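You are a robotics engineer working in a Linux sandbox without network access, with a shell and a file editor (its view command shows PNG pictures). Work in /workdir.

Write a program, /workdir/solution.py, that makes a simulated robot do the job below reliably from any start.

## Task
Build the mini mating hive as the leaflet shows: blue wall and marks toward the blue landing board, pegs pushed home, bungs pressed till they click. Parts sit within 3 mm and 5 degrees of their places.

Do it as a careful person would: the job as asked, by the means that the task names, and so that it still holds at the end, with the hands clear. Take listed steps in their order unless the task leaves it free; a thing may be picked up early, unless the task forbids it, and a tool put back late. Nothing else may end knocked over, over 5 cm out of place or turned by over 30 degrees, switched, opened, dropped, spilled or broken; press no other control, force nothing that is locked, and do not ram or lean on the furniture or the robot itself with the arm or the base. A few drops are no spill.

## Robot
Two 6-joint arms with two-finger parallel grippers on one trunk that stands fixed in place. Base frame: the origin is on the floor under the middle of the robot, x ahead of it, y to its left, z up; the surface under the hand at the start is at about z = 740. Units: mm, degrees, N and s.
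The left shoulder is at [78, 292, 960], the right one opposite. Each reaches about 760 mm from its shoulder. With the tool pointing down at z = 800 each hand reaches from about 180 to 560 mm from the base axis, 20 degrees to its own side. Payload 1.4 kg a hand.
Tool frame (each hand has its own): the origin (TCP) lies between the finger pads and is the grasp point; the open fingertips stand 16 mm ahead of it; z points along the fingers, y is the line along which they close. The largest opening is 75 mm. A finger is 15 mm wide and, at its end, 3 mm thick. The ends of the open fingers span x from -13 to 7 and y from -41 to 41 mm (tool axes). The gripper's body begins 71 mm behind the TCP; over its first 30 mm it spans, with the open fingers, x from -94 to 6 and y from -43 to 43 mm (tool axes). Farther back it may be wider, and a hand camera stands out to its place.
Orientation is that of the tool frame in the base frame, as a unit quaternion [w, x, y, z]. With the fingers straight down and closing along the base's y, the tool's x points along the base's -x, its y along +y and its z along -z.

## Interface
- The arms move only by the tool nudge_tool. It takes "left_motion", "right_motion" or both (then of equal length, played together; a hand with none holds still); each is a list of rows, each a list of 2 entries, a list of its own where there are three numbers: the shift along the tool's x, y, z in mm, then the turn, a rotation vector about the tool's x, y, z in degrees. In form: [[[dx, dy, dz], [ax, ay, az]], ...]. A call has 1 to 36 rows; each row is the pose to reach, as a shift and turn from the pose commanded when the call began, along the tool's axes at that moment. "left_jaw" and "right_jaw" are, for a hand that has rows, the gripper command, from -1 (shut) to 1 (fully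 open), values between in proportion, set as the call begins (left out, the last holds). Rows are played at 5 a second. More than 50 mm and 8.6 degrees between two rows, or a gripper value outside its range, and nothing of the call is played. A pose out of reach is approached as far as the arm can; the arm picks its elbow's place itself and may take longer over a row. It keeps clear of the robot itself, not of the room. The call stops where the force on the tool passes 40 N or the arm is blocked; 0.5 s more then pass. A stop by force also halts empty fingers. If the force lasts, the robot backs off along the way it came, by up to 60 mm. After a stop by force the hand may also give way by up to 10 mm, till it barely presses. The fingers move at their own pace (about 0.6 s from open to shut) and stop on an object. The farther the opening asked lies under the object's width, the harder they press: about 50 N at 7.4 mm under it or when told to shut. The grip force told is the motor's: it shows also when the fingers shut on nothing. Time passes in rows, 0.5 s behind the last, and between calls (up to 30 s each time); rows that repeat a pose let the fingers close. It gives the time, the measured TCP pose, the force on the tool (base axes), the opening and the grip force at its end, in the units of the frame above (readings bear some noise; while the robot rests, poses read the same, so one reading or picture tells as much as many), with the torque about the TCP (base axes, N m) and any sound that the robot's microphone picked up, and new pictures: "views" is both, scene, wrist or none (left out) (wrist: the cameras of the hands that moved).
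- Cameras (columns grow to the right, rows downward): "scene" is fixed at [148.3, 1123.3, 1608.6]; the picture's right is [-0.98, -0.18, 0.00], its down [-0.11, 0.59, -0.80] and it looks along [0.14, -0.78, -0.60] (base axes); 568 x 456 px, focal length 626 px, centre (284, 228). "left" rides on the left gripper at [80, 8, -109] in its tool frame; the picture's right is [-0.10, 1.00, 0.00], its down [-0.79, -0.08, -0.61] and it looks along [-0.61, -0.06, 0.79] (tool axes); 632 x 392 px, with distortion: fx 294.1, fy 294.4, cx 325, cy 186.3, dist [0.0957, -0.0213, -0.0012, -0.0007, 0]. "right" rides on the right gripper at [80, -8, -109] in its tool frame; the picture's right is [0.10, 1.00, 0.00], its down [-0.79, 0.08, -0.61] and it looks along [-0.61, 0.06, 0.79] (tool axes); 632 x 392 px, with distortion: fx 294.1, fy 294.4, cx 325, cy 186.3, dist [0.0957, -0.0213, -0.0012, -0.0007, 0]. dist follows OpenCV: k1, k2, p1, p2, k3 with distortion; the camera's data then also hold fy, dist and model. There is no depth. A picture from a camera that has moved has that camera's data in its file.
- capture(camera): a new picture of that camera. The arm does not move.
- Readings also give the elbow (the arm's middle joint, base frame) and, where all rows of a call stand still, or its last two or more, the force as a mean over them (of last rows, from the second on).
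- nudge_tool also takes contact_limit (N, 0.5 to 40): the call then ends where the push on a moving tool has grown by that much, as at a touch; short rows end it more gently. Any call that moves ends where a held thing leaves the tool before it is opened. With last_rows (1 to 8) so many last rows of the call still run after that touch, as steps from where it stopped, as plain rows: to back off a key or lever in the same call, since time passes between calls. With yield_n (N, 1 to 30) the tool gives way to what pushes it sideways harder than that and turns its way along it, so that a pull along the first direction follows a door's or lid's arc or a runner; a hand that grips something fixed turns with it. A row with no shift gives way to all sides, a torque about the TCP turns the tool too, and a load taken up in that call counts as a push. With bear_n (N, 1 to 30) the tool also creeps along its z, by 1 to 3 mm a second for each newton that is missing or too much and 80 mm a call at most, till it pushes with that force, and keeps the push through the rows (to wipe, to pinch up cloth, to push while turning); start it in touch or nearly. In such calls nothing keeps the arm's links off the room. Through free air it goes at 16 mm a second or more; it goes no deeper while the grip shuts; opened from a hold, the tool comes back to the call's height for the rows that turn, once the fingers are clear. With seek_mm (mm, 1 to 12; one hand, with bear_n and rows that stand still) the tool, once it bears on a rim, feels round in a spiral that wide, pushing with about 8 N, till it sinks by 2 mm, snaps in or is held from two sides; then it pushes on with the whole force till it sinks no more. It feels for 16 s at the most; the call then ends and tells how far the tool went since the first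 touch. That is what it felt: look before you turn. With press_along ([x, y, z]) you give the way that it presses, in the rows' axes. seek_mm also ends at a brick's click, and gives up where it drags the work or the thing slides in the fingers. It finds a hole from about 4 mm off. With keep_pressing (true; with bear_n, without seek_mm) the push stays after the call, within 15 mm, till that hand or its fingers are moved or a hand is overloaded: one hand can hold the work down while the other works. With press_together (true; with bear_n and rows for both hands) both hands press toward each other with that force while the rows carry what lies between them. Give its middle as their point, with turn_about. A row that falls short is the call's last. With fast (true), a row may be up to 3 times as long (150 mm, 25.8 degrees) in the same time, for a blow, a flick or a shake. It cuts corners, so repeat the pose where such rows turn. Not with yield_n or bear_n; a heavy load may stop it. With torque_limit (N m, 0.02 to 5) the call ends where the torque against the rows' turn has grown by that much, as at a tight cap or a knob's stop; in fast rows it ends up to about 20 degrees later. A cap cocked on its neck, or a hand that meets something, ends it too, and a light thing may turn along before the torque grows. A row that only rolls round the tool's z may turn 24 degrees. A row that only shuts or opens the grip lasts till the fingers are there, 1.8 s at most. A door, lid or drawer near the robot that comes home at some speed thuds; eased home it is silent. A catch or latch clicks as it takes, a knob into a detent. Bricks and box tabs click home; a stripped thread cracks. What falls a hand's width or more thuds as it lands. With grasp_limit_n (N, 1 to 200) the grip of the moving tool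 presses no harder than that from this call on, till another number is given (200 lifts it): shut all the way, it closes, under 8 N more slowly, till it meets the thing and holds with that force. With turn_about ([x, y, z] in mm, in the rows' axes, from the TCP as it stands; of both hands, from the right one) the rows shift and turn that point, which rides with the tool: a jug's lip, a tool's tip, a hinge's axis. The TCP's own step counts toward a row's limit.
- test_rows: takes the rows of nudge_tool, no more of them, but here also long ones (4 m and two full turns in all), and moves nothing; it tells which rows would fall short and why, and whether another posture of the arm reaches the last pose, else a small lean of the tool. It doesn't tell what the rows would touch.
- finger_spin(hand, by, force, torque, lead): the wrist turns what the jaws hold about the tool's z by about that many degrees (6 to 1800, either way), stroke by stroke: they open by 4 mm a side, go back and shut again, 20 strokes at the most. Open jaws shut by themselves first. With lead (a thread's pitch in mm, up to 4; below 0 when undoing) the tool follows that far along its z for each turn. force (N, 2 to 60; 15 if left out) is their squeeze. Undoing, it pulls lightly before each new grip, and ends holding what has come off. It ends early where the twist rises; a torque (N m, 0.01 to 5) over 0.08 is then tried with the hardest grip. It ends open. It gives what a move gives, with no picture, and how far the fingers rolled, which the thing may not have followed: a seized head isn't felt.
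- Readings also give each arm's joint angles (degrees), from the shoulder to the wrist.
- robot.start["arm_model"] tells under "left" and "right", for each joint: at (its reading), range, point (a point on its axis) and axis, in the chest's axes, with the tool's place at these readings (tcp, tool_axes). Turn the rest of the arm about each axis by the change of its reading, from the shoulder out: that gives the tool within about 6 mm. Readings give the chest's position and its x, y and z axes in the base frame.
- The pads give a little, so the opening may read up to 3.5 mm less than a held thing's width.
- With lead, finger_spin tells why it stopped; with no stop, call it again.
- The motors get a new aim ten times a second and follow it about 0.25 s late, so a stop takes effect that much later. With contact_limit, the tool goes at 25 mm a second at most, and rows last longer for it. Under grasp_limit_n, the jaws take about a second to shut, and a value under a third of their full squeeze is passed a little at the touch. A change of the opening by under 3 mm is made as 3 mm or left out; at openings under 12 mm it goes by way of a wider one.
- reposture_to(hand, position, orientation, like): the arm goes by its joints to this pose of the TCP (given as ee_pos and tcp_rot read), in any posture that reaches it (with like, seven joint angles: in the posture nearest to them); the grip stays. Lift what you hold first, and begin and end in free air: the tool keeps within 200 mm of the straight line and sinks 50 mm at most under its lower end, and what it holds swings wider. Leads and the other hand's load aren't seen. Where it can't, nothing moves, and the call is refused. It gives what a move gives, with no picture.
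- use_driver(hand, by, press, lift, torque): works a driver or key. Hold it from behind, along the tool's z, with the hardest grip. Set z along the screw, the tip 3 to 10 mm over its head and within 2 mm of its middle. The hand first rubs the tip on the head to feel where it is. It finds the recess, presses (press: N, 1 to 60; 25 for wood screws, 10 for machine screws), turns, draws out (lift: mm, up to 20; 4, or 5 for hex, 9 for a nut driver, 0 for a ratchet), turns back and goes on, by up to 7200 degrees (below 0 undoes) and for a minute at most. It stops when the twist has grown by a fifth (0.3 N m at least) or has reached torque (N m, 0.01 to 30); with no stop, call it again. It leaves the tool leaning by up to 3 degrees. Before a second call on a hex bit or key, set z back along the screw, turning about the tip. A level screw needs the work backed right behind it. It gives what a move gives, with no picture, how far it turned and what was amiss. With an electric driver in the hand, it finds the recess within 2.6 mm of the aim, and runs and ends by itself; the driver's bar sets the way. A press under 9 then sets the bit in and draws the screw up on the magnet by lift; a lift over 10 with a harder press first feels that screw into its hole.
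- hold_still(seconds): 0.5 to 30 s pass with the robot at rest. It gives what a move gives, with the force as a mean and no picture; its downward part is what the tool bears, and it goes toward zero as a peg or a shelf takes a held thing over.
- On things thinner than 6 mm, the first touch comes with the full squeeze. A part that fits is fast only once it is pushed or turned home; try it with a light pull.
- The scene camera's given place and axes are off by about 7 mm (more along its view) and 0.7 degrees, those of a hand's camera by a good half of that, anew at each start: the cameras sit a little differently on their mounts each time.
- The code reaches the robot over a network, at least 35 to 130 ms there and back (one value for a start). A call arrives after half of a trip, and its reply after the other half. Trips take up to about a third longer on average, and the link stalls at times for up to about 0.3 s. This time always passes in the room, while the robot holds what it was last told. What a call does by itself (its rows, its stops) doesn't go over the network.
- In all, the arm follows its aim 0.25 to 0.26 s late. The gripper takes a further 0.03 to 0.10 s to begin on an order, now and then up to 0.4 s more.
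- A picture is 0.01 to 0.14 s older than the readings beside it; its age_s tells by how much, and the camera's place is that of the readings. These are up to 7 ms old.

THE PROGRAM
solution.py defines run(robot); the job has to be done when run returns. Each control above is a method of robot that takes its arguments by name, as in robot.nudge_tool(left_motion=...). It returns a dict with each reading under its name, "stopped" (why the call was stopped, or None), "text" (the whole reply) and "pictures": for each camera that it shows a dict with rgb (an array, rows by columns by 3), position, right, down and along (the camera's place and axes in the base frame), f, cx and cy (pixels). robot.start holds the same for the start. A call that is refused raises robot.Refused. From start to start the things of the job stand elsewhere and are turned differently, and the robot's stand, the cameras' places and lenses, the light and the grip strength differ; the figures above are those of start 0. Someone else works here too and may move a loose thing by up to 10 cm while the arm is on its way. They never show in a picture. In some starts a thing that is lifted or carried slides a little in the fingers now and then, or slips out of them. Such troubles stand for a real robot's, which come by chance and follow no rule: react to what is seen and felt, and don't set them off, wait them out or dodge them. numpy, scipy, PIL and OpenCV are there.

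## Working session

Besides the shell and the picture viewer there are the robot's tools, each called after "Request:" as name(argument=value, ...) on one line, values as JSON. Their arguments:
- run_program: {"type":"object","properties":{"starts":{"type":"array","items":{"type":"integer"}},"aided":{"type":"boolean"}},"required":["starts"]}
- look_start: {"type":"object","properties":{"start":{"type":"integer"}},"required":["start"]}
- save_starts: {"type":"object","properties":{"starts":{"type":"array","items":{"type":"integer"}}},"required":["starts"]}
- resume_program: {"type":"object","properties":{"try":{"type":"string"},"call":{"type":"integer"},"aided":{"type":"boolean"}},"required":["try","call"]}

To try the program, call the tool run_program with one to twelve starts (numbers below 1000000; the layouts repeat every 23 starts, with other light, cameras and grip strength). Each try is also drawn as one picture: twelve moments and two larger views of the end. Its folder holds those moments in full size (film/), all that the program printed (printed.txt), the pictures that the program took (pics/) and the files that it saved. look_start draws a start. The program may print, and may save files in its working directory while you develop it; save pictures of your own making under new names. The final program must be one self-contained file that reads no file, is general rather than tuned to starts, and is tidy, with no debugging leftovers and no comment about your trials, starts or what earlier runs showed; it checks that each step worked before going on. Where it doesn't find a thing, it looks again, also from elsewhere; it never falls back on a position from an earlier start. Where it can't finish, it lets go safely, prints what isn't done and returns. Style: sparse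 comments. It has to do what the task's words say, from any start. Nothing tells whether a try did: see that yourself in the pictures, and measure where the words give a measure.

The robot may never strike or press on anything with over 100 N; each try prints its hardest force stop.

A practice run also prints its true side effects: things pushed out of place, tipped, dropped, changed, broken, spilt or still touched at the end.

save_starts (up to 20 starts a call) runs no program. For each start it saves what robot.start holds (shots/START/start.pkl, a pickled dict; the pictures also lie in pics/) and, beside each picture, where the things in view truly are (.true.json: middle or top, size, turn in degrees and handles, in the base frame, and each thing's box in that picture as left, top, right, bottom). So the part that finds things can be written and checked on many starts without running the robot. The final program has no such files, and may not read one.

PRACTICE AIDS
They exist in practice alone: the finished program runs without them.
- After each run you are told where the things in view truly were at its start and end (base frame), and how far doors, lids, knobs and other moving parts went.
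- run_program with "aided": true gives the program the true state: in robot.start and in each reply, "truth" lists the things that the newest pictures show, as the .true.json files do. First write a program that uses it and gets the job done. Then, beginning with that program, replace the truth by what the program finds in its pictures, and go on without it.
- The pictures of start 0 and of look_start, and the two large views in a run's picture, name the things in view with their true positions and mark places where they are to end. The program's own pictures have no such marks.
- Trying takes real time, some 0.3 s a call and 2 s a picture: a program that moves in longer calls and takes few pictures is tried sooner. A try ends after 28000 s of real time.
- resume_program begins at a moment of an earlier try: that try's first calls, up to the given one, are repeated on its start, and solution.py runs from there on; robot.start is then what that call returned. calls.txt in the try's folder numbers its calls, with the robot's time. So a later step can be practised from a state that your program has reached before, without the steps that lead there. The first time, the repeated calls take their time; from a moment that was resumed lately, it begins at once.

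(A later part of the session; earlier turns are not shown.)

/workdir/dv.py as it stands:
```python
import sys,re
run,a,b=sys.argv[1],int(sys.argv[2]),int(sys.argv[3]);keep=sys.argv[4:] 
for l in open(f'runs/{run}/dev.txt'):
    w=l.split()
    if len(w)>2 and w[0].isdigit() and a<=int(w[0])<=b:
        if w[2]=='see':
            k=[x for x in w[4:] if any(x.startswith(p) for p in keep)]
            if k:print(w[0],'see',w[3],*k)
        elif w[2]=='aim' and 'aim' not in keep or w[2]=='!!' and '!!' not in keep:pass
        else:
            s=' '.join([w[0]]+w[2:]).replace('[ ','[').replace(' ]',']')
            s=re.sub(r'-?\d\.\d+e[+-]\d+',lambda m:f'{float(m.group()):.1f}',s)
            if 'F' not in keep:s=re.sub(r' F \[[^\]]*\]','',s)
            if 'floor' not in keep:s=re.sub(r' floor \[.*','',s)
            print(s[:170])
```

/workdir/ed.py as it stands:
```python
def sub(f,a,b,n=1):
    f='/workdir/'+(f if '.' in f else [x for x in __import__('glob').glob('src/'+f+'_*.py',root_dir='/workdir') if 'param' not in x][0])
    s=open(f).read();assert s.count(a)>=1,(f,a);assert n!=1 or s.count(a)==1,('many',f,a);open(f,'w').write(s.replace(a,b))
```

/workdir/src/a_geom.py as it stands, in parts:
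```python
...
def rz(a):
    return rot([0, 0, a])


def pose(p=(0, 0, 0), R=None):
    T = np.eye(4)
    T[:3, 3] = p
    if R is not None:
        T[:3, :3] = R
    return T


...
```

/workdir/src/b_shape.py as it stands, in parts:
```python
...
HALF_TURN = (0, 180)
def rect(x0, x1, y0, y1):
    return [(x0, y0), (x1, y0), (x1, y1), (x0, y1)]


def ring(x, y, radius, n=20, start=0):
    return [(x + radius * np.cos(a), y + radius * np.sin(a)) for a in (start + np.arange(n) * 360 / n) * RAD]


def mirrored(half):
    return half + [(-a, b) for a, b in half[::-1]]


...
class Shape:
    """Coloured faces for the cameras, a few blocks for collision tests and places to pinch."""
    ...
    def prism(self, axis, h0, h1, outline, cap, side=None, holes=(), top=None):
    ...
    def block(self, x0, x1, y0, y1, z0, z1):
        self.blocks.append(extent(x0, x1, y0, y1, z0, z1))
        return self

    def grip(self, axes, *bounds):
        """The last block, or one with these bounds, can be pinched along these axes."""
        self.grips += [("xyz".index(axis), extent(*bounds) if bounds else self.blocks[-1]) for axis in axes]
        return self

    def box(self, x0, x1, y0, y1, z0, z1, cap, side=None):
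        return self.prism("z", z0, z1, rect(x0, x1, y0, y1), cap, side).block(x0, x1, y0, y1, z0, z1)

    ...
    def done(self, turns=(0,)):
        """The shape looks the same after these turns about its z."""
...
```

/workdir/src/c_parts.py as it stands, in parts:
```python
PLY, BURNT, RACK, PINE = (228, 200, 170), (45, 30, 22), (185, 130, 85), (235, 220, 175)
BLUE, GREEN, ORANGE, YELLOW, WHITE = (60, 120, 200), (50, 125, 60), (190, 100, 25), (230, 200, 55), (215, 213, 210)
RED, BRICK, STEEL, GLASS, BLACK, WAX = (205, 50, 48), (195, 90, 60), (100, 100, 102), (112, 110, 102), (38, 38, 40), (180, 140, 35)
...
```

```bash
cd /workdir && python3 - <<'E'
from ed import sub
sub('c','''    shape = Shape().box(-36.5, 36.5, -15.5, 15.5, 0, 3, BLACK).grip("y")
    return shape.box(-33.2, 33.2, -2, 2, 3, 99, BLACK).grip("y").done(HALF_TURN)''','''    gaps = [rect(s * 5, s * 25, z - 1.4, z + 1.4) for s in (1, -1) for z in range(14, 87, 9)]
    shape = Shape().box(-36.1, 36.1, -15.1, 15.1, 0, 3.4, BLACK).grip("y").prism("y", -2, 2, rect(-33.9, 33.9, 3.4, 99), BLACK, holes=gaps)
    return shape.block(-34, 34, -2, 2, 3.4, 99).grip("y").done(HALF_TURN)''')
sub('c','rect(-40.5, 40.5, -19, 19), WHITE, holes=[rect(-38.4, 38.4, -16.9, 16.9)], top=rect(-41, 41, -19.5, 19.5))','rect(-40.2, 40.2, -18.8, 18.8), WHITE, holes=[rect(-38.3, 38.3, -16.6, 16.6)], top=rect(-40.7, 40.7, -19.1, 19.1))')
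sub('c','.block(-41, 41, -19.5, 19.5, 0, 2.6)','.block(-41, 41, -19.5, 19.5, 0, 3.4)')
sub('c','box(-45, 45, -8, 8, 0, 5, PINE).box(-45, 45, -.8, .8, 5, 64, WAX)','box(-45, 45, -8, 8, 0, 5.7, PINE).box(-45, 45, -1, 1, 5.7, 64, WAX)')
sub('c','-6, 6, 70, 76, PINE','-6, 6, 69, 76, PINE')
sub('c','z - 1.5, z + 1.5) for z in (6.5, 12.5)','z - 2, z + 2) for z in (6.1, 12.6)')
sub('c','mirrored([(17.5, 0)','mirrored([(17.7, 0)')
sub('c','box(-7, 7, -18.3, -1.5, 73, 96, colour)','box(-6.9, 6.9, -18.4, -1.5, 72.5, 95.7, colour)')
sub('c','5, 27, BRICK)','5, 26.6, BRICK)')
sub('c','"z", 0, 5.5, [(0, -5), (15, -5), (23.5, -3.1), (23.5, 3.1), (15, 5), (0, 5)], BRICK).block(0, 23.5, -5, 5, 0, 5.5)','"z", 0, 4.9, [(0, -5), (16, -5), (24.4, -3), (24.4, 3), (16, 5), (0, 5)], BRICK).block(0, 24.4, -5, 5, 0, 5)')
sub('c','box(-15.5, 0, -10, 10, 0, 20, BRICK)','box(-15.6, 0, -10, 10, 0, 19.7, BRICK)')
sub('c','''Shape().prism("z", 0, 14.2, ring(0, 0, 16.5), RED).prism("z", -12, 0, ring(0, 0, 8.3), RED, top=ring(0, 0, 9.8))''','''Shape().prism("z", 0, 14.5, ring(0, 0, 16.5), RED).prism("z", -12, 0, ring(0, 0, 8.7), RED, top=ring(0, 0, 10.2))''')
sub('c','block(-16.5, 16.5, -16.5, 16.5, 0, 14.2).grip("x").block(-9, 9, -9, 9, -12, 0)','block(-16.5, 16.5, -16.5, 16.5, 0, 14.5).grip("x").block(-9.4, 9.4, -9.4, 9.4, -12, 0)')
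sub('j','pose([78.5, 0, 12], rz(90))','pose([78.5, 0, 13.5], rz(90))')
sub('j','pose([x, 0, 37.5], rz(90))','pose([x, 0, 38.5], rz(90))')
E
cat src/f_find.py
```

```text
# ---------------------------------------------------------------- finding things by their colours

# an area of (log(red / green), log(blue / green)) and a range of log(green), in hundredths and relative to the table
TONES = {TABLE: (rect(-9, 9, -9, 9), -50, 25), PLY: (rect(-40, -10, -5, 28), 55, 200), PINE: (rect(-36, -5, -10, 17), 10, 200), PRINT: (rect(-40, -10, 0, 35), 30, 200),
         WHITE: ([(-40, 17), (-22, 4), (-6, 4), (-15, 35), (-40, 35)], -20, 200), STEEL: (rect(-37, -19, 17, 37), -35, 52),
         GLASS: (rect(-37, -19, 15, 33), 0, 50), BLACK: (rect(-37, -7, 6, 37), -200, -35), RACK: (rect(-10, 10, -30, -2), 20, 80),
         BLUE: (rect(-130, -50, 30, 130), -200, 200), GREEN: (rect(-130, -50, -130, -10), -200, 200),
         ORANGE: (rect(20, 48, -130, -45), -200, 200), WAX: (rect(-12, 12, -110, -40), -200, 50),
         YELLOW: ([(-38, -8), (-20, -10), (-8, -35), (18, -55), (20, -130), (-30, -130)], -90, 200),
         RED: ([(22, 21), (22, 45), (130, 45), (130, -30), (80, -20), (55, 10)], -200, 200),
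         BRICK: ([(20, 6), (45, 4), (70, -20), (70, -55), (40, -50), (20, -15)], -200, 200)}
rng = np.random.default_rng(0)
DIRECTIONS = np.array([unit([np.cos(2.4 * k + 1), np.sin(2.4 * k + 1), np.tan(np.arcsin(k / 100 - .995))]) for k in range(200)])


@functools.lru_cache(24)
def tones(view):
    """The three channels, in hundredths and with 128 for the table."""
    r, g, b = cv2.split(np.log(cv2.GaussianBlur(view.rgb, (0, 0), .7).astype(np.float32) + 6))
    tone = np.stack([r - g - .34, b - g + .34, g - 4.48])
    coarse = tone[:, ::6, ::6].reshape(3, -1)
    table = coarse[:, (abs(coarse) < [[.12], [.12], [.45]]).all(0)]
    middle = np.median(table, 1)[:, None, None] if table.shape[1] > 500 else 0
    return np.clip((tone - middle) * 100 + 128.5, 0, 255).astype(np.uint8)


@functools.lru_cache(None)
def tone_tables(colour):
    area, low, high = TONES[colour]
    hues = cv2.fillPoly(np.zeros((256, 256), np.float32), [np.array(area) + 128], 1)
    return cv2.GaussianBlur(hues, (0, 0), 2.5), np.clip(np.minimum(np.arange(256) - 128 - low, high + 128 - np.arange(256)) / 15 + .5, 0, 1).astype(np.float32)


def colour_share(view, colour):
    (red, blue, light), (hues, lights) = tones(view), tone_tables(colour)
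    return hues[blue, red] * cv2.LUT(light, lights)


@functools.lru_cache(None)
def confusable(a, b):
    return a == PRINT or a == GREY and b in (WHITE, STEEL, GLASS, BLACK, PRINT) or a in TONES and all((x * y).max() > .6 for x, y in zip(tone_tables(a), tone_tables(b)))


def probes(items, reach, up, top, most=80):
    """For each colour, pairs of points just inside and just outside the borders of its faces."""
    pairs = {}
    for shape, T in items:
        for loops, normal, colour, lift in shape.faces:
            shows = colour in TONES and up @ T[:3, :3] @ normal > (.5 if colour == RACK else -.5)
            for k, loop in enumerate(loops if shows else []):
                a = shape.vertices[loop]
                along = np.roll(a, -1, 0) - a
                area, length = np.cross(a, along).sum(0) @ normal / 2, norm(along, axis=1)
                if k and abs(area) < 300:
                    continue
                i = rng.choice(len(a), rng.poisson(length.sum() / 3), p=length / length.sum())
                border = a[i] + rng.random((len(i), 1)) * along[i]
                out = np.cross(along[i], normal) / length[i, None] * np.sign(area) * (-1 if k else 1)
                inner, outer = border - out * min(.7 * reach, abs(area) / length.sum()), border + out * reach
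                clear = (abs(outer[:, None] - shape.blocks[:, :3]) > shape.blocks[:, 3:] + .5).any(2).all(1) | (lift > 0)
                pairs.setdefault(colour, []).extend(apply(T, np.stack([inner, outer], 1)[clear & (apply(T, inner) @ up < top)]))
    return {colour: (np.array(p)[rng.permutation(len(p))[:most]], len(p) ** .5) for colour, p in pairs.items() if p}


@functools.lru_cache(None)
def surface_points(shape, count=150):
    """Points spread over the faces of a shape, their normals, and from which directions nothing of it hides them."""
    corners, normals = [], []
    for loops, normal, _, _ in shape.faces:
        loop = shape.vertices[loops[0]]
        corners += [(loop.mean(0), loop[i - 1], loop[i]) for i in range(len(loop))]
        normals += [normal] * len(loop)
    corners = np.array(corners)
    area = np.cumsum(norm(np.cross(corners[:, 1] - corners[:, 0], corners[:, 2] - corners[:, 0]), axis=1))
    k = np.searchsorted(area, (np.arange(count) + .5) / count * area[-1])
    points, normals = (rng.dirichlet([1, 1, 1], count)[..., None] * corners[k]).sum(1), np.array(normals)[k]
    relative = shape.blocks[:, :3] - points[:, None]
    own = (abs(relative + .3 * normals[:, None]) < shape.blocks[:, 3:]).all(2)
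    middle, half = relative / DIRECTIONS[:, None, None], shape.blocks[:, 3:] / abs(DIRECTIONS[:, None, None])
    hit = (middle + half).min(3) > np.maximum((middle - half).max(3), .3)
    return points, normals, ~(hit & ~own).any(2)


def evolve(Ts, judge, centre, radius, free, finest):
    """Improves the best of these poses by trial, keeping unlike ones alive; gives (score, pose), best first."""
    scores = judge(Ts)
    for keep, spread in zip((240, 160, 120, 100, 80, 70, 60, 50, 50, 50), np.geomspace(.25 * radius + 4 * finest, finest, 10)):
        order = np.argsort(-scores)[:4 * keep]
        marks = np.c_[Ts[order, :3, :3].reshape(-1, 9), (Ts[order, :3, :3] @ centre + Ts[order, :3, 3]) / radius]
        rivals = np.tril(cdist(marks, marks) < .8, -1).sum(1)
        Ts = np.repeat(Ts[order[np.argsort(-scores[order] * .85 ** rivals)[:keep]]], 12, 0)
        change = rng.normal(size=(len(Ts), 6)) * free * spread * (np.arange(len(Ts)) % 12 > 0)[:, None] * rng.random((len(Ts), 1))
        R = Rotation.from_rotvec(change[:, 3:] / radius).as_matrix() @ Ts[:, :3, :3]
        Ts[:, :3, 3] += change[:, :3] + (Ts[:, :3, :3] - R) @ centre
        Ts[:, :3, :3] = R
        scores = judge(Ts).reshape(-1, 12)
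        Ts, scores = Ts[np.arange(len(scores)) * 12 + scores.argmax(1)], scores.max(1)
    return [(scores[k], Ts[k]) for k in np.argsort(-scores)]


def moved_points(Ts, points):
    return ((Ts[:, :3].reshape(-1, 4).astype(np.float32)) @ np.c_[points, np.ones(len(points))].T.astype(np.float32)).reshape(len(Ts), 3, -1)


class Finder:
    """Looks for things in a set of views, leaving out what known things hide or explain."""

    def __init__(self, world, views, ignore=()):
        self.sights = []
        for view in views:
            world.recall(view)
            eye = inv(view.arm.camera())
            items = [(t.shape, eye @ t.T) for t in world.in_view(view.arm, view) if t not in ignore]
            depth, face = view.render(items)
            free = 1 / np.maximum(cv2.dilate(np.where(view.valid & ~view.behind_hand, depth, 1), np.ones((3, 3))), 1e-4)
            self.sights.append((view, eye, free, face.astype(np.int16), [f[2] for shape, _ in items for f in shape.faces]))

    def evidence(self, sight, colour):
        """For each pixel: how well it shows the colour, and up to what distance that tells something."""
        view, _, free, face, colours = sight
        known = {c: confusable(c, colour) for c in set(colours)}
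        unclear = cv2.dilate(np.array([known[c] for c in colours] + [0], np.uint8)[face], np.ones((5, 5)))
        return cv2.merge([colour_share(view, colour), np.where(unclear, -1, free).astype(np.float32)])

    def volume(self, colour, low, size, step):
        """How consistently each cell of a box shows the colour."""
        nx, ny, nz = size.tolist()
        total, weight = np.full((nz, ny, nx), .03, np.float32), np.full((nz, ny, nx), .4, np.float32)
        for sight in self.sights:
            view, eye, image = sight[0], sight[1], self.evidence(sight, colour)
            K = np.array([[view.f, 0, view.c[0]], [0, view.f, view.c[1]], [0, 0, 1]])
            across = (np.arange(nx) * eye[2, 0] + np.arange(ny)[:, None] * eye[2, 1]).astype(np.float32) * step
            for k in range(nz):
                corner = apply(eye, low + k * step * UP)
                share, free = cv2.split(cv2.warpPerspective(image, K @ np.c_[eye[:3, :2] * step, corner], (nx, ny),
                                                            flags=cv2.WARP_INVERSE_MAP | cv2.INTER_NEAREST))
                distance = across + np.float32(corner[2] + step / 2)
                w = ((distance < free) & (distance > 50)) * (1e5 / (distance * distance + 3e4))
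                total[k] += w * share
                weight[k] += w
        return np.pad(total / weight, 1)

    def search(self, items, low, high, rest=None, step=4., avoid=(), turn=180):
        """Likely poses in a box. With rest they are that pose, turned and shifted over the table."""
        up, free = (0 * UP, np.ones(6)) if rest is None else (rest[2, :3], np.array([1, 1, 0, 0, 0, 1]))
        pairs, volumes, starts = probes(items, step, up, high[2] - TABLE_Z + 1), {}, []
        for colour, (points, _) in pairs.items():
            top = high[2] if rest is None else min(apply(rest, points)[..., 2].max() + step, high[2])
            volume = volumes[colour] = self.volume(colour, low, np.ceil((np.r_[high[:2], max(top, low[2])] - low) / step).astype(int) + 1, step)
            for place in avoid:
                volume[tuple(slice(max(i - 5, 0), max(i + 8, 0)) for i in ((place - low) / step).astype(int)[::-1])] *= .1
            for point in points[:12, 0]:
                layer = 0 if rest is None else int(np.clip((apply(rest, point)[2] - low[2]) / step + 1.5, 1, len(volume) - 2))
                part, n = volume if rest is None else volume[layer:layer + 1], 700 // len(pairs)
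                cells = np.flatnonzero(part >= .3 * part.max())
                chance = part.ravel()[cells].astype(float) ** 3
                places = low + step * (np.transpose(np.unravel_index(rng.choice(cells, n, p=chance / chance.sum()), part.shape))[:, ::-1] - 1)
                Ts = np.tile(np.eye(4) if rest is None else rest, (n, 1, 1))
                turns = Rotation.random(n, rng) if rest is None else Rotation.from_rotvec(rng.uniform(-turn, turn, (n, 1)) * RAD * UP)
                Ts[:, :3, :3] = turns.as_matrix() @ Ts[:, :3, :3]
                Ts[:, :3, 3] += (places - Ts[:, :3, :3] @ point - Ts[:, :3, 3]) * free[:3]
                starts.append(Ts)

        def judge(Ts):
            total, to_cells = 0, pose(1.5 - low / step, np.eye(3) / step) @ Ts
            for colour, (points, weight) in pairs.items():
                x, y, z = np.moveaxis(moved_points(to_cells, points.reshape(-1, 3)).astype(np.int32), 1, 0)
                values = volumes[colour].ravel()[np.ravel_multi_index((z, y, x), volumes[colour].shape, mode="clip")]
                total = total + weight * (values[:, ::2].mean(1) - (.6 if rest is not None else .8) * values[:, 1::2].mean(1))
            return total / sum(weight for _, weight in pairs.values())

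        Ts, points = np.concatenate(starts), np.vstack([p[:, 0] for p, _ in pairs.values()])
        return evolve(Ts, judge, points.mean(0), norm(points.std(0)), free, step / 4)

    def orient(self, shape, place):
        """Likely poses of a part of one colour near a place, by how well outline and shading fit the views."""
        points, normals, bare = surface_points(shape)
        centre, colour, merits, used = points.mean(0), shape.faces[0][2], [], []
        cloud = place + rng.normal(size=(60, 3)) * shape.radius / 3
        for view, eye, free, *_ in self.sights:
            around = apply(eye, cloud)
            limit = cv2.remap(free, *view.pixels(around)[None].astype(np.float32).transpose(2, 0, 1), cv2.INTER_NEAREST)[0]
            merits.append(np.mean((limit > around[:, 2] - shape.radius) & (around[:, 2] > 50)) ** 2 / norm(around.mean(0)))
        for k in np.argsort(merits)[::-1][:np.count_nonzero(merits)][:7]:
            view, eye = self.sights[k][:2]
            share, free = cv2.split(self.evidence(self.sights[k], colour))
            lit = np.clip((tones(view)[0].astype(np.float32) + tones(view)[2] - 281) / 30, -1, 1)
            used.append((view, eye, cv2.merge([2 * share - .9, .5 * share * lit, free])))

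        def judge(Ts):
            total, upward = np.zeros(len(Ts)), np.clip((Ts[:, 2, :3] @ normals.T - .45) / .35, -1, 1).astype(np.float32)
            for view, eye, image in used:
                seen = eye @ Ts
                x, y, z = np.moveaxis(moved_points(seen, points), 1, 0)
                toward = inv(seen)[:, :3, 3] - centre
                toward /= norm(toward, axis=1)[:, None]
                facing = np.maximum(toward @ normals.T, 0).astype(np.float32) * bare[(toward @ DIRECTIONS.T).argmax(1)]
                scale = np.float32(view.f) / np.maximum(z, 20)
                fits, lit, free = cv2.split(cv2.remap(image, x * scale + np.float32(view.c[0]), y * scale + np.float32(view.c[1]), cv2.INTER_LINEAR))
                total += (facing * (fits + lit * upward) * (z < free + 3)).mean(1)
            sunk = np.maximum(TABLE_Z - 1 - moved_points(Ts, points)[:, 2].min(1), 0)
            return total * 4 / max(len(used), 1) - .04 * sunk

        Ts = np.tile(np.eye(4), (2400, 1, 1))
        square = Rotation.from_rotvec(rng.uniform(-3.2, 3.2, (1200, 1)) * UP) * Rotation.create_group("O")[rng.integers(24, size=1200)]
        Ts[:, :3, :3] = np.r_[Rotation.random(1200, rng).as_matrix(), square.as_matrix()]
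        Ts[:, :3, 3] = place - Ts[:, :3, :3] @ centre + rng.normal(size=(len(Ts), 3)) * shape.radius / 12
        return evolve(Ts, judge, centre, norm(points.std(0)), np.ones(6), .5)


    def table_outline(self):
        low, step = np.array([0, -900, TABLE_Z]), 8.
        shown = self.volume(TABLE, low, np.array([140, 225, 1]), step)[1, 1:-1, 1:-1] > .45
        cells = cv2.findNonZero(cv2.dilate(cv2.erode(shown.astype(np.uint8), np.ones((5, 5))), np.ones((7, 7))))
        return cv2.approxPolyDP(cv2.convexHull(cells), 1, True)[:, 0] * step + low[:2]


LYING, LOOSE = np.array([1, 1, 0, 0, 0, .6]), np.array([1, 1, 1, 2, 2, 2])
ON_TABLE = pose([0, 0, TABLE_Z])


def best_views(world, centre, views):
    ranked = []
    for view in views:
        world.recall(view)
        x, y, z = apply(inv(view.arm.camera()), centre)
        ranked.append(max(z, 1) * (1 + (x / z) ** 4 + 8 * (y / z) ** 4 + 4 * (y > 0) * (1 - min(abs(x / z), .8))) + 1e6 * (z < 40))
    return [views[k] for k in np.argsort(ranked)]


def agreement(world, bodies, views):
    """Fits these bodies to the views; gives the share of their edges that was found."""
    scores = []
    for view in views:
        world.recall(view)
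        scores += world.observe(view.arm, view, bodies, .3).values()
    return sum(share * n for share, n in scores) / (sum(n for _, n in scores) + 5)


def distinct(found, shape, most):
    kept = []
    for score, T in found:
        points = apply(T, shape.vertices[::max(len(shape.vertices) // 24, 1)])
        if score > .6 * found[0][0] and len(kept) < most and all(
                norm(points[:, None] - apply(other, shape.vertices), axis=2).min(1).max() > 4 + .05 * shape.radius for _, other in kept):
            kept.append((score, T))
    return kept


def trials(world, group, found, views, spread):
    """Tries poses of a group [(body, pose in the group)] against the edges; gives (merit, share of edges, state) for each."""
    results, before, first = [], world.snapshot(), group[0][0]
    for score, T in found:
        first.reset(T, spread)
        for body, place in group[1:]:
            body.reset(T @ place, [1, 1, .2, .5, .2, .5], first)
        share = agreement(world, [body for body, _ in group], best_views(world, apply(T, first.shape.centre), views)[:5])
        results.append((share + min(score, 1) / 2, share, world.snapshot()))
        world.restore(before)
    return results


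def locate(world, body, views, low, high, usual=None, contents=(), likely=()):
    """Finds a part: at the likely poses, else resting in the usual way, else in any pose. Gives the share of its edges found."""
    group, shape, tried = [(body, np.eye(4)), *contents], body.shape, []
    items = [(b.shape, T) for b, T in group]
    results = trials(world, group, [(1, T) for T in likely], views, LOOSE * 1.2)
    finder = Finder(world, views, [b for b, _ in group])
    for rest in ([] if usual is None else [usual]) * 2 + [None] * 3 * body.loose:
        if max((share for _, share, _ in results), default=0) > .62:
            break
        found = finder.search(items, low, high, rest, avoid=tried)
        if rest is None:
            tried.append(apply(found[0][1], shape.weight_centre))
        if rest is None and shape.radius < 60:
            found = finder.orient(shape, apply(found[0][1], surface_points(shape)[0].mean(0)))
        found = distinct(found, shape, 7 if shape.radius < 60 else 3)
        if rest is not None and len(shape.turns) == 1 and found:
            found.append((found[0][0], found[0][1] @ pose(shape.centre) @ pose(R=rz(180)) @ pose(-shape.centre)))
        results += trials(world, group, found, views, LOOSE * 1.5 if rest is None else LYING * 4)
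    _, share, state = max(results, key=lambda result: result[0], default=(0, 0, world.snapshot()))
    world.restore(state)
    return share
```

```bash
cd /workdir && python3 dv.py 022_start14 594 616 yel '!!'| cut -c1-120; python3 dv.py 022_start14 826 893 whi | cut -c1-120 | head -70
```

```text
594 deviation [1.8 0.1] [1.2 -0.3 1.1 -0.2 0.1 -180.0]
594 DONE frame
594 CHECKPOINT 12 cpu 133 rss 304
594 pick yellow slide left seat 3.4 lean 0 w 40.0 [0. 0. 95. 127. -127. 0.]
597 see l yel:95/82
599 see l yel:95/62
600 at grasp [1.1 0.4 1.5 -0.1 0.1 -0.1]
601 at grasp [0.5 1.5 1.2 -0.2 0.2 -0.]
602 at grasp [-0.7 0.4 -0.4 0.1 -0.2 -0.3]
603 width 38.9 40.0 57.2
605 see l yel:74/124
605 in hand [0.8 -0.0 95.4 -127.5 127.0 0.1]
605 move yellow slide left seat 2.0
606 q left [20. 15. 86. 75. 90. -64.]
608 see rl yel:75/191
608 in hand [0.6 0.1 95.8 127.5 -126.8 -0.1]
610 !! stopped in row 1 (left hand): the held thing left the tool; the commanded pose is now the measured one ['heard: t
610 see rl yel:11/134
610 in hand [0.7 0.1 95.7 127.5 -126.9 -0.1]
611 !! None ['heard: thud, thud']
614 search yellow slide 0.17 True [388. 204. 805.] [-2. -23. -178.]
615 TROUBLE Mislaid('the yellow slide is not where it was thought to be')
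615 find yellow slide
826 see llll whi:86/29
826 search yellow slide 0.54 True [432. 149. 790.] [129. -5. -120.]
826 TROUBLE Trouble('the yellow slide cannot be grasped')
826 TROUBLE Trouble('the yellow slide cannot be grasped')
826 FAIL yellow slide the yellow slide could not be fitted (the yellow slide cannot be grasped)
826 pick white slide left pass 9.6 lean 0 w 40.0 [0. 7. 76. 101. -101. 42.]
828 see l whi:70/84
830 see l whi:61/95
831 at grasp [1.6 0.5 -4.4 0.2 0.3 0.3]
832 at grasp [1.5 3. -4.2 -0.4 0.5 0.3]
833 at grasp [2.3 2.6 -3.8 -0.4 0.7 0.3]
835 see l whi:43/99
835 TROUBLE Mislaid('the white slide is not where it was thought to be')
835 find white slide
843 search white slide 0.79 True [592. 224. 742.] [37. -87. -109.]
843 pick white slide left pass 9.6 lean 0 w 40.0 [0. 7. 83. 101. -101. 42.]
845 see l whi:99/86
847 see l whi:92/62
848 at grasp [2.6 4.2 -4.3 -0.7 0.8 0.2]
849 at grasp [5.7 1.4 -3. -0.3 1. -0.]
850 at grasp [0.5 4.1 -3.8 -0.6 0.4 0.3]
852 see l whi:74/89
853 at grasp [2.9 2.2 -3.4 -0.4 0.7 0.2]
854 at grasp [-1.2 4.4 -3.6 -0.5 0.1 0.4]
855 at grasp [1. 3. -2.6 -0.2 0.4 0.3]
857 see l whi:70/91
858 at grasp [2.9 1.5 -2.8 -0.4 1. 0.3]
859 at grasp [2. -0. -2.2 0.2 0.5 0.3]
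860 at grasp [2.7 -1.1 -1.7 0.3 0.6 0.1]
861 width 38.9 40.0 57.2
863 see l whi:63/93
863 in hand [-59.9 -0.3 65. -100.6 100.1 -42.3]
863 move white slide left pass 7.8
866 see rl whi:89/149
868 see rl whi:87/157
869 at grasp [12. -1.8 2.7 0.8 3.2 0.8]
870 at grasp [8.9 -0.2 1.5 0.4 2.6 0.7]
871 at grasp [8.3 0.2 1.4 0.3 2.5 0.4]
873 see rl whi:84/155
874 at grasp [10.7 -0.4 1.9 0.7 3. 0.5]
875 at grasp [8.4 -2.1 0.9 0.9 2.5 0.8]
876 at grasp [7.9 0.2 0.7 0.5 2.4 0.5]
878 see rl whi:85/161
879 at grasp [9.3 -4. 2.9 0.9 2.6 0.8]
880 at grasp [7.1 -1.3 1.5 0.3 2.2 0.5]
881 at grasp [6.7 -1.1 1.2 0.2 2.1 0.4]
882 TROUBLE Mislaid('the white slide is not where it was thought to be')
883 find white slide
891 search white slide 0.67 True [291. -23. 857.] [2. -18. -35.]
891 move white slide left None inf
891 TROUBLE Trouble('there is no place for the white slide')
892 move white slide left None inf
892 TROUBLE Trouble('there is no place for the white slide')
893 move white slide left None inf
893 TROUBLE Trouble('there is no place for the white slide')
```

```bash
cd /workdir && wc -l src/*.py && cat mk.sh && nproc && free -g
```

```text
   171 src/a_geom.py
   119 src/b_shape.py
   107 src/c_param.py
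   141 src/c_parts.py
   162 src/d_view.py
   238 src/e_world.py
    37 src/exp.py
   284 src/f_find.py
   182 src/g_space.py
   190 src/h_hand.py
   213 src/i_site.py
   184 src/j_route.py
   146 src/k_fit.py
    38 src/kin.py
   230 src/l_job.py
    29 src/t1.py
    51 src/t10.py
    29 src/t11.py
    47 src/t12.py
    32 src/t13.py
    32 src/t2.py
    25 src/t3.py
    46 src/t4.py
    19 src/t5.py
    25 src/t6.py
    18 src/t7.py
    27 src/t8.py
    17 src/t9.py
   101 src/vis0.py
    83 src/z_log.py
  3023 total
#!/bin/bash
cd /workdir; cat src/a_geom.py src/b_shape.py src/c_parts.py src/d_view.py src/e_world.py src/f_find.py src/g_space.py src/h_hand.py $(ls src/[i-m]_*.py 2>/dev/null) src/z_log.py src/$1.py > solution.py; python3 -m py_compile solution.py
2
               total        used        free      shared  buff/cache   available
Mem:               3           0           3           0           0           3
Swap:              0           0           0
```

```bash
cd /workdir && cat src/h_hand.py
```

```text
# ---------------------------------------------------------------- moving a hand

STANDOFF, SHOULDER = 4.5, np.eye(6)[1]


def eased(count):
    return (1 - np.cos(np.pi * np.arange(1, count + 1) / count)) / 2


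class Trouble(Exception):
    """A step did not go as planned."""


class Mislaid(Trouble):
    def __init__(self, part):
        super().__init__(f"the {part.name} is not where it was thought to be")
        self.part = part


class Hand(ArmModel):
    """A joint slides when its command leads it by its friction, and rests when the command is on it. The friction is learnt on the way."""
    STIFFNESS = np.array([80, 80, 80, 10, 10, 10]) * RAD * 1000
    EXTRA_LAG = np.array([.1, 0, 0, .45, .4, .45])
    SCATTER = np.array([.8, .8, .8, .08, .08, .08])

    def __init__(self, world, name, robot):
        super().__init__(world, name)
        self.robot, self.load, self.width, self.adrift, self.dropped, self.clicked = robot, None, 0., False, False, False
        self.learnt, self.doubt = np.r_[np.ones(6), np.zeros(7)], np.diag(np.r_[[.13] * 6, [.06] * 6, 0] ** 2)
        world.arms.append(self)
        self.read(robot.start)

    def read(self, reply):
        super().read(reply)
        self.reply, self.posture = reply, (self.q, self.play, self.opening)

    def take_in(self, reply):
        for hand in self.world.arms:
            hand.read(reply)

    def carry(self, part, width=0.):
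        self.load, self.width = part, width or self.width
        self.doubt[12] = self.doubt[:, 12] = 0
        self.learnt[12] = part.shape.weight if part else 0
        self.doubt[12, 12] = (self.learnt[12] / 2) ** 2

    def boxes(self, q, opening=None):
        return arm_boxes(self, q, self.opening if opening is None else opening, self.load and (self.load.shape, self.load.local))

    def motion(self, q, points):
        """How points of the tool frame move for one degree of each joint."""
        twists, points = joint_twists(self.side, q), apply(forward(self.side, q), np.reshape(points, (-1, 3)))
        return twists[:3] + np.cross(twists[3:].T, points[:, None]).transpose(0, 2, 1) * RAD

    def give(self, q, point, force):
        """The lead of the commands that makes a point of the tool push with this force."""
        return force @ self.motion(q, point)[0] / RAD / self.STIFFNESS

    def lead(self, q, ways):
        """The lead that slides the joints these ways, and how it depends on what is learnt."""
        lever = self.motion(q, [-44, 0, -136])[0, 2] / RAD / 1000
        friction = [.59, .04, .45, .78, .73, .88] + abs(lever) * [0, 3.8, 1.9, 4.1, 20, 0]
        weight = self.give(q, apply(self.load.local, self.load.shape.weight_centre), UP) if self.load else np.zeros(6)
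        terms = np.c_[np.diag(ways * friction), np.eye(6), weight]
        return terms @ self.learnt + lever * [0, .6, .77, .65, 11, 0], terms

    def scatter(self, q):
        """Covariance of where the sliding joints end up."""
        J = np.linalg.inv(adjoint(inv(forward(self.side, q))) @ joint_twists(self.side, q)) * self.SCATTER
        return J @ J.T + .07 ** 2 * np.eye(6)

    def nudge(self, rows, opening=None, **options):
        if opening is not None:
            options[self.name + "_jaw"] = float(np.clip(opening / 37.5 - 1, -1, 1))
        options[self.name + "_motion"] = [[row[:3].tolist(), row[3:].tolist()] for row in rows]
        self.take_in(self.robot.nudge_tool(**options))
        self.clicked |= "click" in self.reply["text"]
        return self.reply["stopped"]

    def send(self, commands, opening=None):
        commands = np.clip(commands, Q_MIN - 1.5, Q_MAX + 1.5)
        if not np.isfinite(commands).all():
            raise Trouble("a pose is out of reach")
        for first in range(0, len(commands), 36):
            part, before = commands[first:first + 36], self.command
            self.command = part[-1]
            try:
                stopped = self.nudge([untwist(inv(forward(self.side, before)) @ T) for T in forward(self.side, part)], None if first else opening, fast=True)
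            except self.robot.Refused as reason:
                self.command = before
                raise Trouble(f"the {self.name} arm refused a move: {reason}")
            if stopped:
                self.dropped = "thing" in stopped
                self.lose_track()
                raise Trouble(f"the {self.name} arm stopped: {stopped}")

    def lose_track(self):
        self.command, self.adrift = self.q, True

    def regain_track(self):
        """Makes the command known again; only in free air."""
        if self.adrift:
            self.command, self.adrift, name = self.q, False, self.name
            self.take_in(self.robot.reposture_to(hand=name, position=list(self.reply[name + "_ee_pos"]),
                                                 orientation=list(self.reply[name + "_tcp_rot"]), like=list(self.reply[name + "_joint angles"])))

    def drive(self, path, opening=None, free=False, extra=0):
        """Goes through these postures, one a row. Joints that would hardly move are left at rest."""
        path = np.vstack([self.link, path])
        if not np.isfinite(path).all():
            raise Trouble("a pose is out of reach")
        path = np.where(np.ptp(path, axis=0) > .06, path, path[0])
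        steps = np.diff(np.vstack([path[0], path, path[-1]]), axis=0)
        ways = np.sign(np.where(steps[:-1] != 0, steps[:-1], steps[1:]))
        commands = path + [self.lead(q, way)[0] for q, way in zip(path, ways)] + extra
        commands[1:-1] += self.EXTRA_LAG * (steps[1:-2] + steps[2:-1]) / 2
        self.send(np.vstack([commands, commands[-1]]), opening)
        slid = (ways[-1] != 0) & (ways[-1] * (path[-1] - path[max(len(path) - 4, 0)]) > .15)
        if free and slid.any():
            H, miss = self.lead(path[-1], ways[-1])[1][slid], (path[-1] - self.link)[slid]
            self.doubt += np.diag(np.r_[[.015] * 12, 0] ** 2)
            precision = np.linalg.inv(H @ self.doubt @ H.T + self.scatter(path[-1])[np.ix_(slid, slid)])
            gain = self.doubt @ H.T @ precision / max(1, miss @ precision @ miss / 10)
            self.learnt, self.doubt = self.learnt + gain @ miss, self.doubt - gain @ H @ self.doubt

    def follow(self, path, opening=None):
        rows = []
        for a, b in zip(path, path[1:]):
            shift, turn = gap(forward(self.side, a), forward(self.side, b))
            rows += [a + (b - a) * share for share in eased(int(max(shift / 40, turn / 9, abs(b - a).max() / 8)) + 3)]
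        self.drive(rows, opening)

    def line(self, start, T):
        """Postures that take the tool straight from a posture to a pose."""
        begin = self.tool_at(start)
        shift, turn = gap(begin, T)
        shares = eased(int(np.sqrt(max(shift, 3 * turn))) + 1)
        path = self.angles_for(np.array([blend(begin, T, share) for share in shares]))
        return path + np.outer(1 - shares, start - self.angles_for(begin))

    def glide(self, T, opening=None, free=True):
        self.drive(self.line(self.link, T), opening, free)

    def aim(self, points, goals, axes, slack, usual, beyond):
        """Trims the arm until the shoulder alone would lower points of the tool to their goals. Gives its step to there and beyond."""
        for tries in range(9):
            A, b = axes @ self.motion(self.link, points), (goals - apply(self.T, points)) @ axes.T
            rate, height = A[:, 2].mean(0), -b[:, 2].mean()
            rise = SHOULDER / rate[1]
            A, b = (A - (A @ rise)[..., None] * rate) / slack[:, None], (b + height * A @ rise) / slack
            say("      aim", abs(b).max(0).round(1), round(height, 1), (usual - self.link + height * rise).round(1))  #dev
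            if abs(b).max() < 1 + max(tries - 4, 0) / 4 or tries == 8:
                return -(height + beyond) * rise
            change = self.best_trim(A.reshape(-1, 6) / np.sqrt(len(b)), b.ravel() / np.sqrt(len(b)), usual - self.link)
            if not STANDOFF - 1.5 < height + rate @ change < STANDOFF + 2.5:
                change += rise * (STANDOFF - height - rate @ change)
            self.drive([self.link + .7 * change, self.link + change], free=True)

    def best_trim(self, A, b, stray):
        """The change of a few joints that best solves A @ change = b, as each joint that moves adds its scatter."""
        options, scatter = [], self.scatter(self.link)
        for chosen in map(np.array, itertools.product((False, True), repeat=6)):
            if chosen.any() and not chosen[1]:
                B = A * chosen
                change = np.linalg.solve(B.T @ B + np.eye(6) / 2, B.T @ b + stray * chosen / 2)
                cost = norm(b - B @ change) ** 2 + (np.trace(B @ scatter @ B.T) + norm(stray - change) ** 2) / 2
                options.append((cost + 9 * (abs(change[chosen]).min() < .07), change))
        return min(options, key=lambda option: option[0])[1]

    def swing(self, point, shift):
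        """The turn of shoulder and wrist that shifts a point of the tool."""
        return np.linalg.solve(self.motion(self.link, point)[0][:, [1, 3, 4]], shift) @ np.eye(6)[[1, 3, 4]]

    def rises(self, point, way):
        """1 if swinging the wrist along this way lifts a point of the tool, -1 if it lowers it."""
        return 1 if self.swing(point, way)[1] > 0 else -1

    def bear(self, point, force, shift=np.zeros(3)):
        """Pushes with a point of the tool while shoulder and wrist shift it a little."""
        q, step = self.link, self.swing(point, shift)
        ways = np.sign(step + SHOULDER * .03)
        command = q + step + self.lead(q, ways)[0] + self.give(q, point, force)
        self.send(self.command + np.outer([.25, .45, .6, .75, .9, 1, 1], command - self.command))

    def set_jaw(self, opening, **options):
        self.nudge([np.zeros(6)], opening, **options)

    def relax(self):
        self.send([self.link + self.lead(self.link, np.zeros(6))[0]])
```

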